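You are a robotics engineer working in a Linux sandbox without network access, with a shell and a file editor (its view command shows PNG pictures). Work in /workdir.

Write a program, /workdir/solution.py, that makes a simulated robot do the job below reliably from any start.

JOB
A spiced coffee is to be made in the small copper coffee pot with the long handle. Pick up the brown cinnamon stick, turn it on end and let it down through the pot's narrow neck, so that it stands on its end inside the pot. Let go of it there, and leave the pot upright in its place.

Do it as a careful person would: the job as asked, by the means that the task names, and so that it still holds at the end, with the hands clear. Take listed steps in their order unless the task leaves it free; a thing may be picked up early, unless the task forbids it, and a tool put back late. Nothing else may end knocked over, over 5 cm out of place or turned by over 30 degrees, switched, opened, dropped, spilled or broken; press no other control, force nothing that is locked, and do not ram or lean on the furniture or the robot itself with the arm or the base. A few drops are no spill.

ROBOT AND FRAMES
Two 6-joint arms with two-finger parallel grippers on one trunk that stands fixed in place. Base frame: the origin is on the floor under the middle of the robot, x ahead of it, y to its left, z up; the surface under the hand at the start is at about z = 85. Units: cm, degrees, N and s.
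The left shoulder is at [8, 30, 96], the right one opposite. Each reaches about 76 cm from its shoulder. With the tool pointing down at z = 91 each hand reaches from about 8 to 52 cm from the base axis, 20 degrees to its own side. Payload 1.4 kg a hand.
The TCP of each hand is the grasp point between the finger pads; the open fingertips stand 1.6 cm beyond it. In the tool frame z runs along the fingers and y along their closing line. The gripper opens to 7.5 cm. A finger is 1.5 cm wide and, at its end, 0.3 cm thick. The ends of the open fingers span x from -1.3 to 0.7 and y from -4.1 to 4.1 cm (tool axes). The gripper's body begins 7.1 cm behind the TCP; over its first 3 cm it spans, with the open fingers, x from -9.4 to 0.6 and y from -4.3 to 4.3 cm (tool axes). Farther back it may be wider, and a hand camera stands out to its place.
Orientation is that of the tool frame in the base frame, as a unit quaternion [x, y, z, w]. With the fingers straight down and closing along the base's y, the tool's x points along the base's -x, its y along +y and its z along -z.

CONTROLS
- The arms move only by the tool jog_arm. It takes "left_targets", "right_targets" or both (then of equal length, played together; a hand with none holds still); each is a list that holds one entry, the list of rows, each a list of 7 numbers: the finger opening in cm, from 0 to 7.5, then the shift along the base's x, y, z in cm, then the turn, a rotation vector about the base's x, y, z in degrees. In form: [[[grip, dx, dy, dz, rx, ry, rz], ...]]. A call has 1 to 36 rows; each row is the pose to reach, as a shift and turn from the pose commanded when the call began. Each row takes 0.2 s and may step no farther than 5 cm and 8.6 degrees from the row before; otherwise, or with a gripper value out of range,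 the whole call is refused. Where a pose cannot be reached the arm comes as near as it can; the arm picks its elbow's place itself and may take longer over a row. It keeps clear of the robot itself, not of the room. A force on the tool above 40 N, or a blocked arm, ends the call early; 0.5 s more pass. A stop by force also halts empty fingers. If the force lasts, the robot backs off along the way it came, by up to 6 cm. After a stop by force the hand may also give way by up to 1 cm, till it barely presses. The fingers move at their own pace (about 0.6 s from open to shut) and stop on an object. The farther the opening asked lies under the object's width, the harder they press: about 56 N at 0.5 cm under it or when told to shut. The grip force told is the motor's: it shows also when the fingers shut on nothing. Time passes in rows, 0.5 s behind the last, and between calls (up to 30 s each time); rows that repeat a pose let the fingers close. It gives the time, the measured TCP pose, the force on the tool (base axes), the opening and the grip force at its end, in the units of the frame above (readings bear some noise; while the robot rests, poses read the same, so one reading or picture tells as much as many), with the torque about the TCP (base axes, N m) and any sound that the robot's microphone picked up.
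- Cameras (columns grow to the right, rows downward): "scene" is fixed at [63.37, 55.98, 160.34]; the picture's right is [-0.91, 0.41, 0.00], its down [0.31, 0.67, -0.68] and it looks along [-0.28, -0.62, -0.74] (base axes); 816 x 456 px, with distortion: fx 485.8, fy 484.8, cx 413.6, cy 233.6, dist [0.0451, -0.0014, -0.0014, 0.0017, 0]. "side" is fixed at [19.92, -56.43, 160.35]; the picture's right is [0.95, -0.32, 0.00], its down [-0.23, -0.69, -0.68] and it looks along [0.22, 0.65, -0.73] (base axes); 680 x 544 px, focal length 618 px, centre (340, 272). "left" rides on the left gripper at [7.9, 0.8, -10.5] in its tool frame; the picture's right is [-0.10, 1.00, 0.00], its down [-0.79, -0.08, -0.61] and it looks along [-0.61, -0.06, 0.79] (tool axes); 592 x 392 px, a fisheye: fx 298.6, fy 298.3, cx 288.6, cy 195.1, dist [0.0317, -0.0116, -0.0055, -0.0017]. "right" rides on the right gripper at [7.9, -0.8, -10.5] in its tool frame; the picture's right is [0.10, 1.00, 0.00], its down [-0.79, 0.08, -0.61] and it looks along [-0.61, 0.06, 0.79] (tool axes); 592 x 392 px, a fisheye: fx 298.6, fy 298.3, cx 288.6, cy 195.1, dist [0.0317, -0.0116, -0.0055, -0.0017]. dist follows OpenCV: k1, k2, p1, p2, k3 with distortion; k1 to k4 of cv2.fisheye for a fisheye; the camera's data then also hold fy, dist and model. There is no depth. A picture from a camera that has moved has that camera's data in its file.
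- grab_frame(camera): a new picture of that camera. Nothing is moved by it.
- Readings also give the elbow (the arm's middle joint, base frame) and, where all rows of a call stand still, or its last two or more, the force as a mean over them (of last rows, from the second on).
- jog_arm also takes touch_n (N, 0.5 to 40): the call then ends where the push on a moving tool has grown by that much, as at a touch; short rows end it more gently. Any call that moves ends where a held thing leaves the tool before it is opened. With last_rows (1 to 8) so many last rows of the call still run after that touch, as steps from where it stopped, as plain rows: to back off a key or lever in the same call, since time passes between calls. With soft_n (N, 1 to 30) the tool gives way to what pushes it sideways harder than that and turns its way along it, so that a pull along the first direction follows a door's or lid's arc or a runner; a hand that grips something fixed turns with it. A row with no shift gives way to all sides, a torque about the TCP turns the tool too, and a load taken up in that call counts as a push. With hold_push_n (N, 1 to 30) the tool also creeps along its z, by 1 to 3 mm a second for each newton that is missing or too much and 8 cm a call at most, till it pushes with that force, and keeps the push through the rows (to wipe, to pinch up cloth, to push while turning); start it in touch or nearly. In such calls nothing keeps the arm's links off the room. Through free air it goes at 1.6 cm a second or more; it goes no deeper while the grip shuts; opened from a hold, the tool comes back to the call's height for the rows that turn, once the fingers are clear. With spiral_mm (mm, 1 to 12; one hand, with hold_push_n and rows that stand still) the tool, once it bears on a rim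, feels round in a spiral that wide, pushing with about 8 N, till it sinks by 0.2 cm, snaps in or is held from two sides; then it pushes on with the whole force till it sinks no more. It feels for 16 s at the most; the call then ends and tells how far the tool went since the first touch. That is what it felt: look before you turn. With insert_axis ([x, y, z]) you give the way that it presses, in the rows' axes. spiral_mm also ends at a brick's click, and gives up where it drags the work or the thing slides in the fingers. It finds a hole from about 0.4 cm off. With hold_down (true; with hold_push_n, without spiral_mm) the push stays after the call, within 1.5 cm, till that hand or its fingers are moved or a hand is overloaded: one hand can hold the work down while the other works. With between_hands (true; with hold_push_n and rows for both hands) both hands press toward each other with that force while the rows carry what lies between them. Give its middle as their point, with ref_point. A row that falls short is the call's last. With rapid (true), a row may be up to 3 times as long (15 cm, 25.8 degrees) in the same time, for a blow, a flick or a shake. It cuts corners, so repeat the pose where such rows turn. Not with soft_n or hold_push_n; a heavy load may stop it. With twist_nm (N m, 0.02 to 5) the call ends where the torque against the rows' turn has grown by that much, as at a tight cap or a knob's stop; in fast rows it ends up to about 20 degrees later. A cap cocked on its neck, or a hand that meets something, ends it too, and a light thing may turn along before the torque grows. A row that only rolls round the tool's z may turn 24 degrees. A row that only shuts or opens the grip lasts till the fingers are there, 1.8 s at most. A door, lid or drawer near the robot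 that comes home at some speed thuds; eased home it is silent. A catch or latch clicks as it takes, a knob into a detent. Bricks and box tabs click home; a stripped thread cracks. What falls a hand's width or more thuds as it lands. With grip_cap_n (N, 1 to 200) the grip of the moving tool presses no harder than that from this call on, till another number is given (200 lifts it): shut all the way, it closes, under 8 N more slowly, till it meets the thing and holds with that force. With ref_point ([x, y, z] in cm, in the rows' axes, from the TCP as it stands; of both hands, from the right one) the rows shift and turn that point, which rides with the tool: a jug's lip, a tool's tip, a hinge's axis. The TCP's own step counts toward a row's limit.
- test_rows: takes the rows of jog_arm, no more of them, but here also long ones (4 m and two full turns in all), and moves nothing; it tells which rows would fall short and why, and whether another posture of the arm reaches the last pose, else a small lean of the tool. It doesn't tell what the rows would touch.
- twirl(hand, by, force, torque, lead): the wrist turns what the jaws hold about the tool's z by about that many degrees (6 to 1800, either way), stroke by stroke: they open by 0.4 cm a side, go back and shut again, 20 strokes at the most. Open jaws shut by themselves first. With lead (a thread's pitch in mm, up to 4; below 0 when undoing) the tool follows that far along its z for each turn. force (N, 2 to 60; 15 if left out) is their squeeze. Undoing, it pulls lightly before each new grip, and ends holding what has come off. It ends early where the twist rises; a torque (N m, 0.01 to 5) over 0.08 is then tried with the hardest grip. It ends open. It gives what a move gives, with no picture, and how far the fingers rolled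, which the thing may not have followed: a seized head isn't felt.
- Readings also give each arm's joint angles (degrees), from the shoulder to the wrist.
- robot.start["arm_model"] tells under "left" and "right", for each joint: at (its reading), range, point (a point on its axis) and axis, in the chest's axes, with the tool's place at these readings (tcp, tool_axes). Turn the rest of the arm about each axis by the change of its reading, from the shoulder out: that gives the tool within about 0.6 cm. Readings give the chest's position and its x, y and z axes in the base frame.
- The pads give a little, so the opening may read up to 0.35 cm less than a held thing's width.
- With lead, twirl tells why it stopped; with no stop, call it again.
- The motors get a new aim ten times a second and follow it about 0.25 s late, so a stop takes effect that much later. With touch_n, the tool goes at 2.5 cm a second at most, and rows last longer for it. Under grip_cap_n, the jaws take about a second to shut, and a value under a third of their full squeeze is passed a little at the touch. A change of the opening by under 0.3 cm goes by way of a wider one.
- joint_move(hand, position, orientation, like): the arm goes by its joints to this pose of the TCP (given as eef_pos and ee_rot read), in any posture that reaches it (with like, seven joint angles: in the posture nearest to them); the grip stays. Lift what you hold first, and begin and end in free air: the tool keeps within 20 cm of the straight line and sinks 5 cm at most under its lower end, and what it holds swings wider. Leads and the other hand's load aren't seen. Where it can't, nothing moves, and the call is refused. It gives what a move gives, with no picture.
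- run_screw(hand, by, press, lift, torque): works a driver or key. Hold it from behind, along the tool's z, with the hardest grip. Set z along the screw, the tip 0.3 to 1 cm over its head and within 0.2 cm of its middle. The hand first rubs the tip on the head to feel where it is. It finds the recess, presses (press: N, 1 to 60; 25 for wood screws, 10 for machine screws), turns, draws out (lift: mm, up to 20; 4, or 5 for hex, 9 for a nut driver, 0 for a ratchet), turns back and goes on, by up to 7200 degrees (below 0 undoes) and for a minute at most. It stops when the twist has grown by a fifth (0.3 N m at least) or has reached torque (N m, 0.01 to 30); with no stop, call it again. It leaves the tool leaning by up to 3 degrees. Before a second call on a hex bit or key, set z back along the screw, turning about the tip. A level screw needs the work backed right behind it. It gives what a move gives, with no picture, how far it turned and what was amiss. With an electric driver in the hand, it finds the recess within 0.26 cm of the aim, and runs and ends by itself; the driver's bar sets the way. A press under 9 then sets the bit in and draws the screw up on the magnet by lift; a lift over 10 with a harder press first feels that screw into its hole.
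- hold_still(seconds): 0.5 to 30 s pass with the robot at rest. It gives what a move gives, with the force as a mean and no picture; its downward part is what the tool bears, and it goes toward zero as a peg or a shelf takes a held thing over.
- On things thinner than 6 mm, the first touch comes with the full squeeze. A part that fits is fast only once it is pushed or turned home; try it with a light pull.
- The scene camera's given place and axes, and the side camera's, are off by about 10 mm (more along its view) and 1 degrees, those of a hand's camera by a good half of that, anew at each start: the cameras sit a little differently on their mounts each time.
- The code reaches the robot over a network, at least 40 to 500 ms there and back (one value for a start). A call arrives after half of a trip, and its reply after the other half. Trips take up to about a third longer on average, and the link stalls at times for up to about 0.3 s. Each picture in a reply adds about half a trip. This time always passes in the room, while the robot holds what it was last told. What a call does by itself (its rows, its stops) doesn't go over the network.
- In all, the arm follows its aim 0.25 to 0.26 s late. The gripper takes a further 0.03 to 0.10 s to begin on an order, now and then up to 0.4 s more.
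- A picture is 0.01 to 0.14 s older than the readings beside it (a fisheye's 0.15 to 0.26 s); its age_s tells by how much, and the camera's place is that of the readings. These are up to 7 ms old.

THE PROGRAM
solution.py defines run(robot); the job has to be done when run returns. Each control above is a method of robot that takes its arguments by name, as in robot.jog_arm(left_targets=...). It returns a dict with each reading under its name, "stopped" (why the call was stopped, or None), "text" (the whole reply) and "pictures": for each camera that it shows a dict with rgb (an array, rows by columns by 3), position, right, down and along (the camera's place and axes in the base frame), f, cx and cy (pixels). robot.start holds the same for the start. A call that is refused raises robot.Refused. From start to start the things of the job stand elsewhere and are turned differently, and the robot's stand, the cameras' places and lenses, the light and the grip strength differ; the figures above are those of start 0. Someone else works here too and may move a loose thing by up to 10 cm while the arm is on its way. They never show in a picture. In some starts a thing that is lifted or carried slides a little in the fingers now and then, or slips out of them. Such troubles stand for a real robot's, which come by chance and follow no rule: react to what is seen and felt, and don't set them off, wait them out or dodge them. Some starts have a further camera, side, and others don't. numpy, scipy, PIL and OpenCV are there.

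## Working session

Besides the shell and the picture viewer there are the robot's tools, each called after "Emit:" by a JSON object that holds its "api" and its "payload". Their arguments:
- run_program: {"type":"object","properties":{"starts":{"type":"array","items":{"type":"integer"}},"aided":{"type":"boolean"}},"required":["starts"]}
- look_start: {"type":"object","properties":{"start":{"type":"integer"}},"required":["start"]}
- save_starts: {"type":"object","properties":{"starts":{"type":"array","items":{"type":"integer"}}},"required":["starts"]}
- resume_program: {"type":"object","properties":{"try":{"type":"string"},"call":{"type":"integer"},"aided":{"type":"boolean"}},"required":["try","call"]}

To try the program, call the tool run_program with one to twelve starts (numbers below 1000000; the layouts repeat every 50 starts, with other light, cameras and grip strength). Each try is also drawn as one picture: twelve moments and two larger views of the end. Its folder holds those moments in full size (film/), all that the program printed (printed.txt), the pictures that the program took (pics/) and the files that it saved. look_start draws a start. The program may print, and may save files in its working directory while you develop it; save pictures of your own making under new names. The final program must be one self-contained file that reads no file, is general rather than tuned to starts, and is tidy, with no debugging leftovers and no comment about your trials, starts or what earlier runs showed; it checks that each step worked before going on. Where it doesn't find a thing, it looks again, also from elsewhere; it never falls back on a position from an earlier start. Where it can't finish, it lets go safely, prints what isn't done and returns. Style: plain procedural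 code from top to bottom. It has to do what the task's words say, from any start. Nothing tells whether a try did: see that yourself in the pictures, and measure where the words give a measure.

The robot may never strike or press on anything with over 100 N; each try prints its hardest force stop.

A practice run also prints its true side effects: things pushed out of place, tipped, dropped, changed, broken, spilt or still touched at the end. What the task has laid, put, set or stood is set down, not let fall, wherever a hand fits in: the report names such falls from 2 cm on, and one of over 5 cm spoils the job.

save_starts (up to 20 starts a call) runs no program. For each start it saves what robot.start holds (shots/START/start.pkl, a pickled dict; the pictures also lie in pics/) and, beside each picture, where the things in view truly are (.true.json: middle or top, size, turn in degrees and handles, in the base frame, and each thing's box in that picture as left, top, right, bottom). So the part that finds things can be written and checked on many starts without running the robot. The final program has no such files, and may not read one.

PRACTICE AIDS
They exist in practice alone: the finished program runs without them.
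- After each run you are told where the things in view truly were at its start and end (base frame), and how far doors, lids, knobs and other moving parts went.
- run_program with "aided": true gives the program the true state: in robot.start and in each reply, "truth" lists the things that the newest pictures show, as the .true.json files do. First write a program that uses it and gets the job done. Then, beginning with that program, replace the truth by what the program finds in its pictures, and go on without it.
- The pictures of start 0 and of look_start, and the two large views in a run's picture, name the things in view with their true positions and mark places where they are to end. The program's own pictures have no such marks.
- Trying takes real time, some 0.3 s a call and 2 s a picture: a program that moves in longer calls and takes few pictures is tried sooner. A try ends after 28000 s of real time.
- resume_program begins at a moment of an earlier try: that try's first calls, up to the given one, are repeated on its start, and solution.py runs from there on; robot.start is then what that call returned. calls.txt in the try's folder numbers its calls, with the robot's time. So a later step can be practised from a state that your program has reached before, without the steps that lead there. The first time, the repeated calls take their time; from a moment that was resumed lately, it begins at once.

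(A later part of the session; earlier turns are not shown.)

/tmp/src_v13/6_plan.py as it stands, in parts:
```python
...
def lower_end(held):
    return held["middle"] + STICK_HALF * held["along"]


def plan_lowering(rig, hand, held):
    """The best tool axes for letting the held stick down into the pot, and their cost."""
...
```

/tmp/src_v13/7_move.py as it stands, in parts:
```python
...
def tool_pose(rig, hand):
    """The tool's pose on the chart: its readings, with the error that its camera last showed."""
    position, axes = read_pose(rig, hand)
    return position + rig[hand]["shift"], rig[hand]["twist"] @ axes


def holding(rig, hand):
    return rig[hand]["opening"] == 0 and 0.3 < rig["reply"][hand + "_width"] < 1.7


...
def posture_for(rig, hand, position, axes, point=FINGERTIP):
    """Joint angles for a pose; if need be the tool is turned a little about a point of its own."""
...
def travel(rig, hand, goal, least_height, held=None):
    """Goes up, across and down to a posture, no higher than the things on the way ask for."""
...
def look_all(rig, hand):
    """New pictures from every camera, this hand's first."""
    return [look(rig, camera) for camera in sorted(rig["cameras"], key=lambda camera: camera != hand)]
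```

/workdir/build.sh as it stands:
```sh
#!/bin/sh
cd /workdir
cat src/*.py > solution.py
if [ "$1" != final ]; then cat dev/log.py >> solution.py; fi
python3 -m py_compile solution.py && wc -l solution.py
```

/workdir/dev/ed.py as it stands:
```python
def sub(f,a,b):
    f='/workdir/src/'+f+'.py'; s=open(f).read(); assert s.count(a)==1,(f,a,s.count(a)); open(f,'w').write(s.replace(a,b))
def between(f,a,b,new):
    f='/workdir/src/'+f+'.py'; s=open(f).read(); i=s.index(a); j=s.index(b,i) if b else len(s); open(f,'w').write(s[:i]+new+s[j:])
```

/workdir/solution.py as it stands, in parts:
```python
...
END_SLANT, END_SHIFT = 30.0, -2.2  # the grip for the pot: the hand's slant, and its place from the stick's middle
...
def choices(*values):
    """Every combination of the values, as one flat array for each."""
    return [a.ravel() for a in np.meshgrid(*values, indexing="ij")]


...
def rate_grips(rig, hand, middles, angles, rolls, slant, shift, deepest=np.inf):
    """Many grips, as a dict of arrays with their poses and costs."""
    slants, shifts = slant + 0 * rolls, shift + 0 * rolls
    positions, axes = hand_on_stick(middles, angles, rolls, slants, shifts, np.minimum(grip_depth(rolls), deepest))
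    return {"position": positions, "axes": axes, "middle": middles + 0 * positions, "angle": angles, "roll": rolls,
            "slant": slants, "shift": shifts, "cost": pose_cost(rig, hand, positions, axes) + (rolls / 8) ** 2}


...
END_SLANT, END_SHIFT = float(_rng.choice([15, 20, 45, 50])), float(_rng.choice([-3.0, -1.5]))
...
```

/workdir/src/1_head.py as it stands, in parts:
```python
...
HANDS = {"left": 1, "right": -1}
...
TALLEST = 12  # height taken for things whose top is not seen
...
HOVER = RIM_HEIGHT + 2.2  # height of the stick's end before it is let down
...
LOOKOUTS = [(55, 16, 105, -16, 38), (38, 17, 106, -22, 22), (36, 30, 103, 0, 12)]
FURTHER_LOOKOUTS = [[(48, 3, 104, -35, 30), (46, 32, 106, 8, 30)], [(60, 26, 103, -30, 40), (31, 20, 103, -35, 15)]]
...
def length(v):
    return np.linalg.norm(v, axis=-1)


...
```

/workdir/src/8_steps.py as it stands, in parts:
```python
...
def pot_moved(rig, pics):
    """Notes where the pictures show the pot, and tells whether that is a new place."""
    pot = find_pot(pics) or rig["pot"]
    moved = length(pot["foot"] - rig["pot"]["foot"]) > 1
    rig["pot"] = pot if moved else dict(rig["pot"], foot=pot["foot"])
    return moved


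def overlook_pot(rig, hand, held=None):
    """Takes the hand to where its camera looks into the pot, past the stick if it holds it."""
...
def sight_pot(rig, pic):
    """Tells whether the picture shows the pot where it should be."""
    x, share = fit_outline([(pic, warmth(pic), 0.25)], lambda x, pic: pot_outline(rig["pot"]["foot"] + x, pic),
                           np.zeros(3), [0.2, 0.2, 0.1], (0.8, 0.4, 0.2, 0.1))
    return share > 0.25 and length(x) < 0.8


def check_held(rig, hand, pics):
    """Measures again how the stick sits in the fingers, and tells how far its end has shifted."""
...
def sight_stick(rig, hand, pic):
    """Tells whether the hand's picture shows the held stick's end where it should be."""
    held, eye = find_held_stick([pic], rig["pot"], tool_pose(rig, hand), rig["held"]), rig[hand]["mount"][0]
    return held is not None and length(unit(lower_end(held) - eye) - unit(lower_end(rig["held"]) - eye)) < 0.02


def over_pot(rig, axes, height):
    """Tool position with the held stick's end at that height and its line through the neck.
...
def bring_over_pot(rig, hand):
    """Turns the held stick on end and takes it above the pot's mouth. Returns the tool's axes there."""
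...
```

```bash
cd /workdir && cat src/6_plan.py src/7_move.py
```

```text
# ---------------------------------------------------------------- planning

def hand_balls(positions, axes, held=None):
    """Centres and radii of the balls that stand for the hand, and the stick in it, at many poses."""
    balls = HAND_BALLS
    if held is not None:
        line = held["middle"] + np.linspace(-3.4, 3.4, 5)[:, None] * held["along"]
        balls = np.r_[balls, np.c_[line, np.full(5, STICK_RADIUS)]]
    return positions[:, None] + balls[:, :3] @ np.swapaxes(axes, 1, 2), balls[:, 3]


def clearance(rig, centres, radii, belly=True):
    """The least distance of each set of balls from the things on the counter."""
    foot = rig["pot"]["foot"]
    gaps = ndimage.map_coordinates(rig["room"], np.moveaxis(centres - CORNER, -1, 0), order=1, mode="nearest")
    root, end = handle_line(foot, rig["pot"]["handle"])[[0, -1]]
    part = ((centres - root) @ (end - root) / length(end - root) ** 2).clip(0, 1)
    gaps = np.minimum(gaps, length(centres - root - part[..., None] * (end - root)) - 0.8)
    if belly:
        c = centres - foot
        gaps = np.minimum(gaps, np.hypot((length(c[..., :2]) - 3.2).clip(0), (c[..., 2] - RIM_HEIGHT).clip(0)))
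    return (gaps - radii).min(-1)


def pose_cost(rig, hand, positions, axes, belly=True):
    """Cost of poses by how near they and the way up from them come to things and to the joints' ends."""
    _, margin = inverse(rig[hand], *as_read(rig[hand], positions, axes))
    cost = np.full(len(positions), np.inf)
    ok = margin > 2.5
    centres, radii = hand_balls(positions[ok], axes[ok])
    gap = np.min([clearance(rig, centres + rise * UP, radii, belly) for rise in (0, 2.5, 5, 7.5)], axis=0)
    cost[ok] = np.where(gap > 0.1, 2 * (3 - gap).clip(0) ** 2, np.inf) + ((12 - margin[ok]).clip(0) / 4) ** 2
    return cost


def hand_on_stick(middles, angles, rolls, slants, shifts, depths):
    """Tool poses for a level stick between the fingertips.

    The stick points along angles, which is the camera's side. The hand is rolled about it and slants
    along it; the fingers' lowest corner is shifted from its middle and reaches depths past its axis.
    """
    along = heading(angles)
    rolled = turn(along * rolls[:, None])
    axes = rolled @ facing(angles + 180, -slants)
    corner = FINGERTIP + np.outer(0.065 - 0.535 * np.sign(slants), [1, 0, 0])
    return middles + shifts[:, None] * along - depths[:, None] * (rolled @ UP) - apply(axes, corner), axes


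def grip_depth(rolls):
    """How far past the stick's axis the fingers get before the lower one meets the counter."""
    return (STICK_RADIUS - 0.05 - 0.88 * np.sin(np.radians(np.abs(rolls)))) / np.cos(np.radians(rolls))


def rate_grips(rig, hand, middles, angles, rolls, slant, shift, deepest=np.inf):
    """Many grips, as a dict of arrays with their poses and costs."""
    slants, shifts = slant + 0 * rolls, shift + 0 * rolls
    positions, axes = hand_on_stick(middles, angles, rolls, slants, shifts, np.minimum(grip_depth(rolls), deepest))
    return {"position": positions, "axes": axes, "middle": middles + 0 * positions, "angle": angles, "roll": rolls,
            "slant": slants, "shift": shifts, "cost": pose_cost(rig, hand, positions, axes) + (rolls / 8) ** 2}


def cheapest(hand, grips, extra):
    best = np.argmin(grips["cost"] + extra)
    return dict({key: values[best] for key, values in grips.items()}, hand=hand, cost=np.min(grips["cost"] + extra))


def handle_behind(rig, hand, positions, axes, held):
    """Cost of poses from which the hand's camera has the pot's handle right behind the stick's end."""
    eye = rig[hand]["mount"][0]
    handle = (handle_line(rig["pot"]["foot"], rig["pot"]["handle"]) - positions[:, None]) @ axes
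    return 12 * (0.16 - length(unit(handle - eye) - unit(lower_end(held) - eye)).min(1)).clip(0)


def lower_end(held):
    return held["middle"] + STICK_HALF * held["along"]


def plan_lowering(rig, hand, held):
    """The best tool axes for letting the held stick down into the pot, and their cost."""
    foot = rig["pot"]["foot"]
    aside, lean = choices(np.arange(-70, 71, 5.0), LEAN + np.arange(-24, 17, 4))
    slant = np.degrees(np.arctan2(held["along"][2], held["along"][0]))
    axes = facing(bearing(foot - rig[hand]["point"][0]) + aside, 90 - slant - lean)
    inside, above = (foot + height * UP - axes @ lower_end(held) for height in (POT_FLOOR, HOVER))
    cost = (pose_cost(rig, hand, inside, axes, belly=False) + pose_cost(rig, hand, above, axes, belly=False)) / 2
    cost += handle_behind(rig, hand, above, axes, held)
    cost += (aside / 40) ** 2 + ((lean - LEAN) / 5) ** 2 + ((31 - slant - lean).clip(0) / 3) ** 2
    cost[slant + lean < 20] = np.inf
    return axes[np.argmin(cost)], cost.min()


def rate_spots(rig, stick, lowering):
    """Places and directions in which the stick could be laid, with the cost of going on from there."""
    floor, border = GRID[::16, ::16], rig["border"][::2, ::2]
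    from_pot = length(floor - rig["pot"]["foot"])
    roomy = (border > 3.5) & (from_pot > 10) & (np.abs(floor[..., 1]) < 42)
    i, angles = choices(np.arange(roomy.sum()), np.arange(0, 360, 7.5))
    spots = floor[roomy][i] + STICK_RADIUS * UP
    ways = [(roll, END_SLANT, END_SHIFT, 0) for roll in (0, -8, 8, -16, 16)] + [(0, -45, 0, 25)]
    cost = np.min([rate_grips(rig, hand, spots, angles, roll + 0 * angles, slant, shift)["cost"] + lowering[hand] + detour
                   for hand in HANDS for roll, slant, shift, detour in ways], axis=0)
    cost += (0.04 * length(spots - stick["middle"]) + 0.15 * (9 - border[roomy][i]).clip(0) ** 2
             + 0.2 * (16 - from_pot[roomy][i]).clip(0))
    return spots[cost < np.inf], angles[cost < np.inf], cost[cost < np.inf]


def plan_grip(rig, stick):
    """The next grip, and the grip's pose at a better spot if the stick must be laid there first."""
    along = turn([0, -END_SLANT, 0])[:, 0]
    held = {"middle": np.array([-0.2, 0, 1.1]) - END_SHIFT * along, "along": along}
    lowering = {hand: plan_lowering(rig, hand, held)[1] for hand in HANDS}
    both_ways = bearing(stick["along"]) + np.array([0.0, 180.0])
    plans, firsts = [], []
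    for hand in HANDS:
        grips = rate_grips(rig, hand, stick["middle"], *choices(both_ways, np.arange(-20, 21, 2.0)), END_SLANT, END_SHIFT)
        grip = cheapest(hand, grips, lowering[hand])
        plans.append((grip["cost"] - 4, grip, None))
        angles, rolls, shifts = choices(both_ways, np.arange(-40, 41, 2.0), [0.0, -1, 1, -2, 2])
        for slant in np.arange(-45, 31, 7.5):
            grips = rate_grips(rig, hand, stick["middle"], angles, rolls, slant, shifts)
            firsts.append(cheapest(hand, grips, (slant / 35) ** 2 + 0.3 * shifts ** 2))

    spots, spot_angles, onward = rate_spots(rig, stick, lowering)
    i, flip, rolls = choices(np.arange(len(spots)), [0, 180], [0.0, -10, 10])
    for first in sorted(firsts, key=lambda grip: grip["cost"]):
        if first["cost"] + onward.min(initial=np.inf) < min(plan[0] for plan in plans):
            lays = rate_grips(rig, first["hand"], spots[i], spot_angles[i] + flip, rolls,
                              first["slant"], first["shift"], grip_depth(first["roll"]))
            swing = np.abs((lays["angle"] - first["angle"] + 180) % 360 - 180)
            lay = cheapest(first["hand"], lays, onward[i] + swing / 150)
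            plans.append((first["cost"] + lay["cost"], first, lay))
    cost, grip, lay = min(plans, key=lambda plan: plan[0])
    if cost == np.inf:
        raise RuntimeError("neither hand can take the stick where it lies")
    return grip, lay


# ---------------------------------------------------------------- moving and looking

def as_read(arm, positions, axes):
    """What the arm reads when its tool truly has these poses."""
    return positions - arm["shift"], arm["twist"].T @ axes


def joint_angles(rig, hand):
    return np.array(rig["reply"][hand + "_joint angles"], float)[JOINTS]


def read_pose(rig, hand):
    reply = rig["reply"]
    return np.array(reply[hand + "_eef_pos"], float), Rotation.from_quat(reply[hand + "_ee_rot"]).as_matrix()


def tool_pose(rig, hand):
    """The tool's pose on the chart: its readings, with the error that its camera last showed."""
    position, axes = read_pose(rig, hand)
    return position + rig[hand]["shift"], rig[hand]["twist"] @ axes


def holding(rig, hand):
    return rig[hand]["opening"] == 0 and 0.3 < rig["reply"][hand + "_width"] < 1.7


def jog(rig, hand, path, **options):
    """Moves the arm's aim through postures, one a row."""
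    arm = rig[hand]
    for first in range(0, len(path), 34):
        part = path[first:first + 34]
        positions, axes = forward(arm, np.array([arm["aim"], *part, part[-1], part[-1]]))
        rows = np.c_[positions[1:] - positions[0], turn_vector(axes[1:] @ axes[0].T)]
        options[hand + "_targets"] = [[[arm["opening"], *row] for row in rows.tolist()]]
        rig["reply"] = rig["robot"].jog_arm(**options)
        fell_short = rig["reply"]["stopped"] or "out of reach" in rig["reply"]["text"]
        arm["aim"] = joint_angles(rig, hand) if fell_short else part[-1]
        if rig["reply"]["stopped"]:
            raise RuntimeError("a move was cut short: " + str(rig["reply"]["stopped"]))
        if fell_short:
            return


def set_opening(rig, hand, opening, **options):
    rig[hand]["opening"] = opening
    jog(rig, hand, [rig[hand]["aim"]] * 3, **options)


def follow(rig, hand, postures, step=3.0):
    """Moves by the joints from posture to posture, easing in and out, by up to step cm a row."""
    arm = rig[hand]
    path = [arm["aim"]]
    for goal in postures:
        positions, axes = forward(arm, np.linspace(path[-1], goal, 21))
        turns = length(turn_vector(axes[1:] @ np.swapaxes(axes[:-1], 1, 2)))
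        count = int(np.ceil(20 * np.pi / 2 * max(length(np.diff(positions, axis=0)).max() / step, turns.max() / 7.5)))
        path += list(path[-1] + np.outer(1 - np.cos(np.linspace(0, np.pi, count + 1)[1:]), goal - path[-1]) / 2)
    jog(rig, hand, path[1:])


def posture_for(rig, hand, position, axes, point=FINGERTIP):
    """Joint angles for a pose; if need be the tool is turned a little about a point of its own."""
    turns = np.transpose(choices(*[np.arange(-10, 11, 2.0)] * 3))
    options = turn(turns[np.argsort(length(turns))]) @ axes
    q, margin = inverse(rig[hand], *as_read(rig[hand], position + axes @ point - options @ point, options))
    if margin.max() < 1.5:
        raise RuntimeError("the " + hand + " hand cannot reach its place")
    return q[np.argmax(margin >= 1.5)]


def lowest_height(arm, postures, held):
    centres, radii = hand_balls(*forward(arm, postures), held)
    return (centres[..., 2] - radii).min(1) + arm["shift"][2] - TABLE


def raised(arm, q, height, held=None):
    """The posture, swung up at the shoulder till all of the hand is that high above the counter."""
    options = q - np.outer(np.arange(0, 45, 0.5), [0, 1, 0, 0, 0, 0])
    return options[np.argmax(np.minimum(lowest_height(arm, options, held), height))]


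def travel(rig, hand, goal, least_height, held=None):
    """Goes up, across and down to a posture, no higher than the things on the way ask for."""
    arm = rig[hand]
    for height in np.arange(least_height, 22, 1.5):
        start, end = raised(arm, joint_angles(rig, hand), height, held), raised(arm, goal, height, held)
        across = np.linspace(start, end, 40)
        centres, radii = hand_balls(*forward(arm, across), held)
        lowest = lowest_height(arm, across, held).min()
        if lowest >= TALLEST or (lowest >= least_height and clearance(rig, centres + arm["shift"], radii).min() > 3):
            break
    follow(rig, hand, [start, end, goal])


def shoulder_swing(arm, point, rise):
    """The change of posture that raises a point of the hand by that much at the shoulder alone."""
    lever = length((point - arm["point"][0])[:2]) - length((arm["point"][1] - arm["point"][0])[:2])
    return np.array([0, -np.degrees(rise / lever), 0, 0, 0, 0])


def settle(rig, hand, position, axes, tolerance, point=FINGERTIP, rise=0.0):
    """Moves gently to a pose close by, or rise above it, and again while friction leaves the tool's point off."""
    arm = rig[hand]
    goal = posture_for(rig, hand, position, axes, point) + shoulder_swing(arm, position, rise)
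    for _ in range(4):
        lag = (arm["aim"] - joint_angles(rig, hand)).clip(-MOST_LAG, MOST_LAG)
        follow(rig, hand, [(goal + lag).clip(arm["range"][:, 0] + 1, arm["range"][:, 1] - 1)], step=0.6)
        positions, axes = forward(arm, np.array([joint_angles(rig, hand), goal]))
        miss = np.subtract(*(positions + axes @ point))
        if length(miss[:2]) < tolerance and abs(miss[2]) < tolerance + 0.4:
            break
    return length(miss)


def sink(rig, hand, position, axes, point=FINGERTIP):
    """Lowers the tool's point slowly to its height in this pose, and tells how much too high it stays.

    Only the shoulder moves, so that no other joint breaks loose from its friction with a jerk.
    """
    arm = rig[hand]
    for tries_left in range(4, -1, -1):
        now, now_axes = tool_pose(rig, hand)
        gap = (now + now_axes @ point - position - axes @ point)[2]
        if gap < 0.1 or not tries_left or arm["aim"][1] - joint_angles(rig, hand)[1] > MOST_LAG:
            return gap
        follow(rig, hand, [arm["aim"] + shoulder_swing(arm, now, -max(gap, 0.2))], step=0.3)


def grab(rig, camera):
    """A new picture, with the best pose that is known for its camera."""
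    pic = prepare(rig["robot"].grab_frame(camera=camera)["pictures"][camera])
    if camera in rig["fixed"]:
        pic["at"], pic["axes"] = rig["fixed"][camera]
    elif camera in HANDS and "mount" in rig[camera]:
        (position, axes), mount = tool_pose(rig, camera), rig[camera]["mount"]
        pic["at"], pic["axes"] = pic["read"] = position + axes @ mount[0], axes @ mount[1]
    return pic


def learn_error(rig, hand, pic):
    """Notes how far the hand's readings are from the pose that its picture shows."""
    arm, (position, axes) = rig[hand], read_pose(rig, hand)
    true_axes = pic["axes"] @ arm["mount"][1].T
    arm["shift"], arm["twist"] = pic["at"] - true_axes @ arm["mount"][0] - position, true_axes @ axes.T


def look(rig, camera):
    """A new picture placed on the chart; a hand's picture also tells where that hand truly is."""
    pic = grab(rig, camera)
    if camera in HANDS:
        if place_on_chart(pic, rig["chart"]):
            learn_error(rig, camera, pic)
        else:
            pic["at"], pic["axes"] = pic["read"]
    return pic


def look_all(rig, hand):
    """New pictures from every camera, this hand's first."""
    return [look(rig, camera) for camera in sorted(rig["cameras"], key=lambda camera: camera != hand)]
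```

```bash
cd /workdir && cat src/8_steps.py; cat dev/log.py
```

```text
# ---------------------------------------------------------------- the steps of the job

def go_to_lookout(rig, hand, x, y, z, yaw, pitch):
    """Takes the empty hand to a high pose, given for the left hand and mirrored for the right one."""
    side = HANDS[hand]
    travel(rig, hand, posture_for(rig, hand, np.array([x, side * y, z]), facing(side * yaw, pitch)), TALLEST)
    if rig[hand]["opening"] != OPEN:
        set_opening(rig, hand, OPEN)


def lift_hands(rig):
    """Takes both hands straight up, clear of whatever stands near them, and then back."""
    for hand in HANDS:
        position, axes = read_pose(rig, hand)
        follow(rig, hand, [posture_for(rig, hand, position + rise * UP, axes) for rise in (5, 10)])
        go_to_lookout(rig, hand, *WALL_LOOKOUTS[0])


def calibrate_mount(rig, hand):
    """Finds how the camera sits on the hand, from the dark fingertips against the wall."""
    fits = []
    for lookout in WALL_LOOKOUTS:
        go_to_lookout(rig, hand, *lookout)
        pic, (position, axes) = grab(rig, hand), read_pose(rig, hand)
        pic["at"], pic["axes"] = axes.T @ (pic["at"] - position), axes.T @ pic["axes"]
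        fits += [fit_outline([(pic, -pic["rgb"][..., 0], 20)], finger_outline, [*depth * pic["axes"][:, 2], 0, 0, 0],
                             [2, 2, 2, 0.6, 0.6, 0.6], (1.5, 1.0, 0.6, 0.3, 0.2, 0.1)) for depth in (0, -1.2, 1.2)]
        x, share = max(fits, key=lambda fit: fit[1])
        if share > (0.55 if lookout is WALL_LOOKOUTS[-1] else 0.72):
            rig[hand]["mount"] = turn(x[3:]).T @ (pic["at"] - x[:3]), turn(x[3:]).T @ pic["axes"]
            return
    raise RuntimeError("the " + hand + " camera does not show its fingers clearly")


def survey(rig, lookouts):
    """Charts the counter anew, parks the hands and finds the pot. Returns the pictures."""
    pics = []
    for hand in sorted(HANDS, key=lambda hand: read_pose(rig, hand)[0][2]):
        if "mount" not in rig[hand]:
            calibrate_mount(rig, hand)
        for lookout in [*lookouts, PARKED]:
            go_to_lookout(rig, hand, *lookout)
            rig[hand].update(shift=np.zeros(3), twist=np.eye(3))
            if lookout is not PARKED:
                pics.append(grab(rig, hand))
    parked = {camera: grab(rig, camera) for camera in rig["cameras"]}
    pics += parked.values()
    rig["chart"] = make_chart(pics)
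    for camera, pic in parked.items():
        if camera in HANDS:
            learn_error(rig, camera, pic)
        else:
            rig["fixed"][camera] = pic["at"], pic["axes"]
    pot = find_pot(pics)
    if pot is None:
        raise RuntimeError("the pot is not seen standing upright")
    rig["pot"] = pot
    return pics


def pot_moved(rig, pics):
    """Notes where the pictures show the pot, and tells whether that is a new place."""
    pot = find_pot(pics) or rig["pot"]
    moved = length(pot["foot"] - rig["pot"]["foot"]) > 1
    rig["pot"] = pot if moved else dict(rig["pot"], foot=pot["foot"])
    return moved


def overlook_pot(rig, hand, held=None):
    """Takes the hand to where its camera looks into the pot, past the stick if it holds it."""
    foot = rig["pot"]["foot"]
    aside, pitch, beside, distance = choices(np.arange(-60, 61, 10.0), np.arange(10, 71, 5.0),
                                             [0.0] if held is None else [-0.3, 0.3], np.arange(16, 36, 2.0))
    axes = facing(bearing(foot - rig[hand]["point"][0]) + aside, pitch)
    sight = rig[hand]["mount"][0] + distance[:, None] * unit(np.c_[-0.37 + 0 * beside, beside, 0.93 + 0 * beside])
    positions = foot + RIM_HEIGHT * UP - apply(axes, sight)
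    q, margin = inverse(rig[hand], *as_read(rig[hand], positions, axes))
    cost = ((8 - margin).clip(0) + (TALLEST + 0.5 - lowest_height(rig[hand], q, held)).clip(0) * 3
            + pitch / 30 + distance / 8 + (aside / 50) ** 2)
    if held is not None:
        below = positions + axes @ held["middle"] - CORNER
        cost += 0.15 * (10 - np.nan_to_num(sample(rig["border"], below[:, 1::-1]))).clip(0)
    travel(rig, hand, q[np.argmin(cost)], TALLEST, held)
    return look_all(rig, hand)


def approach(rig, grip):
    """Brings the open fingers down over the stick, looking on the way. Returns the grip, set on what was seen."""
    hand = grip["hand"]
    rig[hand]["opening"] = 3.2
    for height in (TALLEST, 4):
        goal = raised(rig[hand], posture_for(rig, hand, grip["position"], grip["axes"]), height)
        if height == TALLEST:
            travel(rig, hand, goal, TALLEST)
        else:
            follow(rig, hand, [goal], step=2)
        pics = look_all(rig, hand)
        if pot_moved(rig, pics):
            raise RuntimeError("the pot has been moved")
        stick = find_lying_stick(pics, rig["pot"], near=grip["middle"]) or find_lying_stick(pics, rig["pot"])
        if stick is not None:
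            skew = (bearing(stick["along"]) - grip["angle"] + 90) % 180 - 90
            if length(stick["middle"] - grip["middle"]) > 1.5 or abs(skew) > 10:
                raise RuntimeError("the stick has been moved")
            grip = dict(grip, middle=stick["middle"], angle=grip["angle"] + skew, axes=turn(skew * UP) @ grip["axes"],
                        position=stick["middle"] + turn(skew * UP) @ (grip["position"] - grip["middle"]))
    return grip


def pick_up(rig, grip):
    """Grips the lying stick and lifts it a little. Notes its pose in the tool frame."""
    hand, position, axes = grip["hand"], grip["position"], grip["axes"]
    rig[hand]["opening"] = 2.8 - abs(grip["roll"]) / 50
    settle(rig, hand, position, axes, 0.25, rise=1.8)
    look(rig, hand)
    sink(rig, hand, position, axes)
    set_opening(rig, hand, 0, grip_cap_n=15)
    if holding(rig, hand):
        set_opening(rig, hand, 0, grip_cap_n=200)
    position, axes = tool_pose(rig, hand)
    held = {"middle": axes.T @ (grip["middle"] - position) * [1, 0, 1],
            "along": unit(axes.T @ heading(grip["angle"]) * [1, 0, 1])}
    rig["taken"], rig["held"] = dict(grip, position=position, axes=axes), held
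    if holding(rig, hand):
        follow(rig, hand, [raised(rig[hand], joint_angles(rig, hand), 2, held)], step=0.8)
    if not holding(rig, hand):
        raise RuntimeError("the fingers did not get hold of the stick")


def lay_down(rig, grip):
    """Lays the held stick on the counter at the grip's pose, or beside it if the pot is in the way."""
    hand, axes, held = grip["hand"], grip["axes"], rig["held"]
    offsets = np.transpose(choices(np.arange(-12.0, 13), np.arange(-12.0, 13), [0]))
    border = np.nan_to_num(sample(rig["border"], (grip["middle"] + offsets - CORNER)[:, 1::-1]))
    cost = (pose_cost(rig, hand, grip["position"] + offsets, np.array([axes] * len(offsets))).clip(max=100)
            + 2 * length(offsets) + 5 * (4 - border).clip(0)
            + 10 * (8 - length(grip["middle"] + offsets - rig["pot"]["foot"])).clip(0))
    position = grip["position"] + offsets[np.argmin(cost)]
    tips = position + (held["middle"] + np.outer([-3, 3], held["along"])) @ axes.T
    position = position + max(TABLE + STICK_RADIUS - 0.2 - tips[:, 2].min(), 0) * UP
    travel(rig, hand, raised(rig[hand], posture_for(rig, hand, position, axes), 3, held), 3, held)
    look(rig, hand)
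    if not holding(rig, hand):
        raise RuntimeError("the stick has left the fingers")
    settle(rig, hand, position, axes, 0.8, rise=1.5)
    sink(rig, hand, position, axes)
    set_opening(rig, hand, 1.7)
    set_opening(rig, hand, 2.8)
    settle(rig, hand, position, axes, 1.5, rise=3)


def sight_pot(rig, pic):
    """Tells whether the picture shows the pot where it should be."""
    x, share = fit_outline([(pic, warmth(pic), 0.25)], lambda x, pic: pot_outline(rig["pot"]["foot"] + x, pic),
                           np.zeros(3), [0.2, 0.2, 0.1], (0.8, 0.4, 0.2, 0.1))
    return share > 0.25 and length(x) < 0.8


def check_held(rig, hand, pics):
    """Measures again how the stick sits in the fingers, and tells how far its end has shifted."""
    before = rig["held"]
    held = find_held_stick(pics, rig["pot"], tool_pose(rig, hand), before) if holding(rig, hand) else None
    if held is None:
        raise RuntimeError("the stick is not seen in the fingers")
    rig["held"] = held
    return length(lower_end(held) - lower_end(before))


def sight_stick(rig, hand, pic):
    """Tells whether the hand's picture shows the held stick's end where it should be."""
    held, eye = find_held_stick([pic], rig["pot"], tool_pose(rig, hand), rig["held"]), rig[hand]["mount"][0]
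    return held is not None and length(unit(lower_end(held) - eye) - unit(lower_end(rig["held"]) - eye)) < 0.02


def over_pot(rig, axes, height):
    """Tool position with the held stick's end at that height and its line through the neck.

    Deep down, the line goes nearer to the side that the stick leans to, so that it has little room to tip.
    """
    down = axes @ rig["held"]["along"]
    aside = -(down * [1, 1, 0]) / max(length(down[:2]), 0.07) * 0.7 * (1 - height / HOVER)
    end = rig["pot"]["foot"] + aside + NECK_HEIGHT * UP + down * (height - NECK_HEIGHT) / down[2]
    return end - axes @ lower_end(rig["held"])


def bring_over_pot(rig, hand):
    """Turns the held stick on end and takes it above the pot's mouth. Returns the tool's axes there."""
    for again in range(4):
        pics = overlook_pot(rig, hand, rig["held"])
        if pot_moved(rig, pics):
            continue
        if not sight_pot(rig, pics[0]):
            break
        steady = check_held(rig, hand, pics) < 0.6 and again > 0
        held = rig["held"]
        axes, cost = plan_lowering(rig, hand, held)
        if cost == np.inf:
            raise RuntimeError("the stick cannot be let down as it is held")
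        travel(rig, hand, posture_for(rig, hand, over_pot(rig, axes, HOVER), axes, lower_end(held)), TALLEST, held)
        pic = look(rig, hand)
        if holding(rig, hand) and sight_pot(rig, pic) and (steady or sight_stick(rig, hand, pic)):
            return axes
    raise RuntimeError("the stick could not be brought over the pot")


def stand_in_pot(rig, hand):
    """Lets the held stick down to the pot's floor, lets go and withdraws. Tells whether it is seen standing."""
    axes = bring_over_pot(rig, hand)
    end = lower_end(rig["held"])
    for height, rise in [(RIM_HEIGHT + 1.2, 0), (4, 0), (POT_FLOOR, 1.3)]:
        miss = settle(rig, hand, over_pot(rig, axes, height), axes, 0.3, end, rise)
        if miss > 1.2 or not holding(rig, hand):
            raise RuntimeError("the stick did not go down into the pot")
        if height == 4:
            look(rig, hand)
    if sink(rig, hand, over_pot(rig, axes, POT_FLOOR), axes, end) > 1:
        raise RuntimeError("the stick did not reach the pot's floor")
    set_opening(rig, hand, 1.9)
    settle(rig, hand, over_pot(rig, axes, POT_FLOOR + 4), axes, 1)
    pics = overlook_pot(rig, hand)
    pot = find_pot(pics)
    return pot is not None and length(pot["foot"] - rig["pot"]["foot"]) < 2 and find_standing_stick(pics, pot)


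def do_next_step(rig, lookouts):
    """Looks over the counter and moves the stick to the pot or to a better spot. Tells whether the job is done."""
    pics = survey(rig, lookouts)
    stick = find_lying_stick(pics, rig["pot"])
    if stick is None:
        if find_standing_stick(pics, rig["pot"]):
            return True
        raise RuntimeError("the stick is seen neither on the counter nor in the pot")
    rig["room"], rig["border"] = map_obstacles(pics, rig["pot"], stick)
    grip, better = plan_grip(rig, stick)
    pick_up(rig, approach(rig, grip))
    if better is None:
        return stand_in_pot(rig, grip["hand"])
    lay_down(rig, better)
    return False


def let_go(rig):
    """Lays a stick that is still held back where it was taken, and opens fingers that are shut on nothing."""
    for hand in HANDS:
        if holding(rig, hand):
            lay_down(rig, rig["taken"])
        elif rig[hand]["opening"] == 0:
            set_opening(rig, hand, min(max(rig["reply"][hand + "_width"] + 0.7, 1.9), OPEN))


def run(robot):
    rig = {"robot": robot, "reply": robot.start, "cameras": list(robot.start["pictures"]), "fixed": {}}
    for hand in HANDS:
        rig[hand] = dict(read_arm(robot.start, hand), aim=joint_angles(rig, hand), opening=OPEN,
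                         shift=np.zeros(3), twist=np.eye(3))
    done, lookouts = False, LOOKOUTS
    for attempt in range(10):
        try:
            if attempt == 0:
                lift_hands(rig)
            let_go(rig)
            done = do_next_step(rig, lookouts)
        except (RuntimeError, robot.Refused) as trouble:
            print("Trouble:", trouble)
            lookouts = LOOKOUTS + FURTHER_LOOKOUTS[attempt % 2]
        if done:
            break
    print("The cinnamon stick stands in the pot." if done else "Not done: the stick is not seen standing in the pot.")
    try:
        let_go(rig)
        for hand in HANDS:
            go_to_lookout(rig, hand, *PARKED)
    except (RuntimeError, robot.Refused) as trouble:
        print("Not done: the hands are not parked, as", trouble)


# ---- development logging
import pickle as _pk, time as _tm, traceback as _tb, copy as _cp
np.set_printoptions(precision=2, suppress=True, linewidth=220)
_S = {"depth": 0, "t": 0, "calls": 0, "truth": {}, "snap": []}
_rng = np.random.default_rng()
_INJECT = {}
_F = open("dbg.txt", "w")
def _w(*a):
    print("%6.1f %3d" % (_S["t"], _S["calls"]), "  " * _S["depth"], *a, file=_F, flush=True)
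def _fmt(v):
        if "robot" in v: return ""
        if "rgb" in v: return "pic"
        return "{" + " ".join("%s=%s" % (k, _fmt(x)) for k, x in v.items()) + "}"
    if isinstance(v, np.ndarray):
        if v.shape == (3, 3): return "z" + str(v[:, 2]) + "y" + str(v[:, 1])
        return str(v) if v.size < 10 else "arr"
    if isinstance(v, (list, tuple)): return "(" + ",".join(_fmt(x) for x in v[:8]) + ")"
    if isinstance(v, float): return "%.2f" % v
    return str(v)
def _slim(v):
        return {k: (x.astype(np.uint8) if k in ("rgb", "bare") else tuple(c.astype(np.float16) for c in x) if k == "chart" else x.astype(np.float16) if k == "room" else _slim(x)) for k, x in v.items() if k not in ("robot", "pictures", "text")}
    if isinstance(v, (list, tuple)): return type(v)(_slim(x) for x in v)
    return _cp.deepcopy(v)
def _wrap(name, snap=False, quiet=False):
    if name not in globals(): return
    f = globals()[name]
    def g(*a, **k):
        if not quiet: _w(">", name, *[_fmt(x) for x in a], _fmt(k) if k else "")
        if snap:
            _pk.dump((_slim(a), _slim(k), _S["truth"]), open("snap_%03d_%s.pkl" % (_S["calls"], name), "wb"))
        _S["depth"] += 1
        try:
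            r = f(*a, **k)
        except Exception as e:
            _w("!", name, repr(e)); raise
        finally:
            _S["depth"] -= 1
        if name == "learn_error":
            arm = a[0][a[1]]; _w("err", a[1], arm["shift"], turn_vector(arm["twist"]), "tool", _fmt(tool_pose(a[0], a[1])))
        elif r is not None or quiet: _w("<", name, _fmt(r))
        return r
    globals()[name] = g
for _n in "calibrate_mount survey approach pick_up lay_down stand_in_pot settle travel let_go sink overlook_pot".split(): _wrap(_n)
for _n in "plan_grip check_held sight_pot sight_stick find_standing_stick".split(): _wrap(_n, snap=True)
for _n in "find_pot find_lying_stick".split(): _wrap(_n, snap=True, quiet=True)
for _n in "learn_error place_on_chart find_held_stick".split(): _wrap(_n, quiet=True)
class _Proxy:
    def __init__(s, r): s._r = r
    def __getattr__(s, n):
        v = getattr(s._r, n)
        if n == "start" and _INJECT.get("noside"): return dict(v, pictures={c: p for c, p in v["pictures"].items() if c != "side"})
        if n in ("start", "Refused"): return v
        def g(**k):
            if n == "jog_arm" and _INJECT.get("drop") is not None:
                for h in HANDS:
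                    rows = k.get(h + "_targets", [[]])[0]
                    if len(rows) > 14 and rows[0][0] == 0 and length(np.array(rows[-1][1:4])) > 6:
                        _INJECT["drop"] -= 1
                        if _INJECT["drop"] < 0:
                            _INJECT["drop"] = None; i = int(_rng.integers(3, len(rows) - 7))
                            for row in rows[i:i + _INJECT["rows"]]: row[0] = _INJECT["open"]
                            _w("INJECT drop at row", i, "of", len(rows))
            r = v(**k); _S["calls"] += 1
            _S["t"] = r.get("time", _S["t"])
            tr = r.get("truth")
            if tr:
                for t in (tr["things"] if isinstance(tr, dict) else tr):
                    if t["name"] in ("cinnamon stick", "copper coffee pot", "coffee cup", "brass mortar", "brass pestle", "spirit burner", "wick snuffer"):
                        d = {k: t[k] for k in t if k in ("centre", "top", "size", "yaw", "tilt")}
                        if _S["truth"].get(t["name"]) != d: _w("TRUE" if t["name"] in ("cinnamon stick", "copper coffee pot") else "OTHERMOVED" if t["name"] in _S["truth"] else "other", t["name"], d)
                        _S["truth"] = dict(_S["truth"], **{t["name"]: d})
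            if n == "grab_frame": _w("grab", k["camera"])
            if n == "jog_arm":
                for h in HANDS:
                    if h + "_targets" in k:
                        rows = k[h + "_targets"][0]
                        _w("jog", h, len(rows), np.array(rows[-1]), "->", r[h + "_eef_pos"], "F", r[h + "_force"], "w", r[h + "_width"], r[h + "_finger_force"], "q", np.array(r[h + "_joint angles"])[JOINTS], r["stopped"] or "",
                           *[(x, r[x]) for x in r if not x.startswith(("left_", "right_", "chest", "left joints", "right joints")) and x not in ("time", "stopped", "text", "pictures", "truth")])
            return r
        return g
_run = run
def run(robot):
    try:
        _run(_Proxy(robot))
    except Exception:
        _w(_tb.format_exc()); raise
    _w("end")
_jog = jog
def jog(rig, hand, *a, **k):
    try:
        return _jog(rig, hand, *a, **k)
    finally:
        _w("   lag", rig[hand]["aim"] - joint_angles(rig, hand))
_fit = fit_outline
def fit_outline(views, outline, *a):
    r = _fit(views, outline, *a)
    if outline is finger_outline: _w("FINGERS", r[0], round(r[1], 2))
    return r
```

```bash
cd /workdir && cp -r src src_bak4 && python3 - <<'E'
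exec(open('dev/ed.py').read())
between('8_steps','def bring_over_pot','def stand_in_pot','''def bring_over_pot(rig, hand):
    """Turns the held stick on end and takes it above the pot's mouth. Returns the tool's axes there."""
    hovered = False
    for _ in range(4):
        pics = overlook_pot(rig, hand, rig["held"])
        if pot_moved(rig, pics):
            continue
        if not sight_pot(rig, pics[0]):
            break
        steady = check_held(rig, hand, pics) < 0.6 and hovered
        held = rig["held"]
        axes, cost = plan_lowering(rig, hand, held)
        if cost == np.inf:
            raise RuntimeError("the stick cannot be let down as it is held")
        travel(rig, hand, posture_for(rig, hand, over_pot(rig, axes, HOVER), axes, lower_end(held)), TALLEST, held)
        hovered, pics = True, look_all(rig, hand)
        in_line = sight_pot(rig, pics[0]) and sight_stick(rig, hand, pics[0])
        if holding(rig, hand) and (in_line or (steady and not pot_moved(rig, pics))):
            return axes
    raise RuntimeError("the stick could not be brought over the pot")


''')
sub('6_plan','''    """Cost of poses by how near they and the way up from them come to things and to the joints' ends."""''',
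'''    """Cost of poses by how near they come to things, to the joints' ends and to poses that led to trouble."""''')
sub('6_plan','''((12 - margin[ok]).clip(0) / 4) ** 2
    return cost''','''((12 - margin[ok]).clip(0) / 4) ** 2
    for place, turned in rig[hand]["shunned"]:
        cost += 8 * ((length(positions - place) < 3) & (np.einsum("nij,ij->n", axes, turned) > 2.93))
    return cost''')
sub('8_steps','''                         shift=np.zeros(3), twist=np.eye(3))
    done''','''                         shift=np.zeros(3), twist=np.eye(3), shunned=[])
    done''')
sub('8_steps','''            lookouts = LOOKOUTS + FURTHER_LOOKOUTS[attempt % 2]
''','''            lookouts = LOOKOUTS + FURTHER_LOOKOUTS[attempt % 2]
            for hand in HANDS:
                rig[hand]["shunned"].append(tool_pose(rig, hand))
''')
E
cat dev/sum.py; cat dev/sinks.py; ls; ls tries 2>/dev/null | tail -3; awk 'length>120{print FILENAME": "FNR}' src/*.py
```

```text
import sys,re,glob,numpy as np
for d in sorted(glob.glob(f'runs/{sys.argv[1]}*'),key=lambda d:(d[:8],int(d.split('start')[1]))):
    L=open(d+'/dbg.txt').read().splitlines(); out=[]; S=P=None; P0=None; inpot=False
    for l in L:
        m=re.search(r'TRUE (\w+).*?(\{.*\})',l)
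        if m:
            v=eval(m[2])
            if m[1]=='cinnamon': Sp,S=S,v
            else:
                if P and (np.hypot(*np.subtract(v['centre'],P['centre'])[:2])>.35 or v['tilt']!=P['tilt']): out.append(f"[{l.split()[1]}] POT {np.subtract(v['centre'],P['centre']).round(1)} tilt {v['tilt']}")
                P=v
        if '< plan_grip' in l:
            g=re.findall(r'hand=(\w)',l); f=lambda k:[round(float(x)) for x in re.findall(k+r'=(\S+?)[ }]',l)]
            out.append(f"{g[0].upper()}{'relay' if len(g)>1 else 'END'} r{f('roll')} s{f('slant')[0]} c{f('cost')}")
        if re.search(r'! (approach|pick_up|stand_in|lay_down|survey|plan_grip|calib)',l) : out.append(f"[{l.split()[1]}] "+l.split('!')[1].replace('RuntimeError','')[:90])
        if '> stand_in_pot' in l: inpot=True
        if '> survey' in l: inpot=False
        if '> overlook' in l: out.append('o')
        if 'place_on_chart False' in l: out.append(f'[{l.split()[1]}]nochart')
        if '< sight_stick False' in l: out.append(f'[{l.split()[1]}]nostick')
        if '< find_lying_stick None' in l and (not out or 'hid' not in out[-1] or l.split()[1] not in out[-1]): out.append(f'[{l.split()[1]}]hid')
        if '< find_standing_stick False' in l: out.append('nostand')
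        if '< sight_pot False' in l: out.append(f'[{l.split()[1]}]nosight')
        if inpot and re.search(r'jog \w+ \d+ \[ *1\.9',l) and S:
            inpot=False; f=np.array(P['centre'][:2])-5.1*np.array([np.cos(np.radians(P['yaw'])),np.sin(np.radians(P['yaw']))])
            out.append(f"REL z{Sp['centre'][2]} off{np.hypot(*(Sp['centre'][:2]-f)):.1f} lean{abs(90-Sp['tilt'])}")
        if 'OTHERMOVED' in l or 'INJECT' in l: out.append(l[7:90])
        if 'Traceback' in l: out.append('CRASH')
    print(d[5:],L[-1].split()[0]+'s',' | '.join(out).replace('o | o','oo'),f"=> z{S['centre'][2]} lean{abs(90-S['tilt'])}" if S else '')
import sys,glob,re
for d in sorted(glob.glob(f'runs/{sys.argv[1]}*')):
    z=None; on=False; out=''
    for l in open(d+'/dbg.txt'):
        m=re.search(r'jog \w+ \d+ \[(.*?)\] -> (\[.*?\]) F (\[.*?\])',l)
        if m:
            nz=eval(m[2])[2]
            if on: out+=f' {float(m[1].split()[3]):.1f}>{nz-z:.2f}(F{eval(m[3])[2]:.0f})'
            z=nz
        if '> sink' in l: on=True
        if '< sink' in l: on=False; out+=' gap '+l.split()[-1]+' |'
    print(d[9:],out)
__pycache__
build.sh
crop.py
dev
pics
runs
shots
solution.py
src
src_bak4
start0
summ.py
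src/6_plan.py: 102
src/6_plan.py: 117
```

```bash
cd /workdir && python3 - <<'E'
exec(open('dev/ed.py').read())
sub('6_plan','''    cost = np.min([rate_grips(rig, hand, spots, angles, roll + 0 * angles, slant, shift)["cost"] + lowering[hand] + detour
                   for hand in HANDS for roll, slant, shift, detour in ways], axis=0)''',
'''    cost = np.min([rate_grips(rig, hand, spots, angles, roll + 0 * angles, slant, shift)["cost"]
                   + lowering[hand] + detour for hand in HANDS for roll, slant, shift, detour in ways], axis=0)''')
sub('6_plan','''        grips = rate_grips(rig, hand, stick["middle"], *choices(both_ways, np.arange(-20, 21, 2.0)), END_SLANT, END_SHIFT)
''','''        angles, rolls = choices(both_ways, np.arange(-20, 21, 2.0))
        grips = rate_grips(rig, hand, stick["middle"], angles, rolls, END_SLANT, END_SHIFT)
''')
sub('8_steps','''        except (RuntimeError, robot.Refused) as trouble:
            print("Trouble:"''','''        except (RuntimeError, ValueError, robot.Refused) as trouble:
            print("Trouble:"''')
E
awk 'length>120{print FILENAME": "FNR}' src/*.py; ./build.sh; python3 -m pyflakes solution.py 2>&1 | head; ls runs | tail -50 | tr '\n' ' '
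```

```text
1266 solution.py
python3.13: No module named pyflakes
012_start19 012_start20 012_start22 012_start7 012_start8 013_start20 013_start24 013_start26 013_start27 013_start28 013_start29 013_start5 014_start50 014_start51 014_start52 014_start53 014_start54 014_start56 014_start60 014_start61 014_start62 014_start71 014_start73 014_start78 015_start100 015_start115 015_start124 015_start126 015_start127 015_start129 016_start101 016_start105 016_start107 016_start108 016_start109 016_start113 016_start114 016_start116 016_start117 016_start124 016_start127 016_start129 017_start150 017_start152 017_start165 017_start168 017_start169 017_start172 017_start175 017_start176 
```

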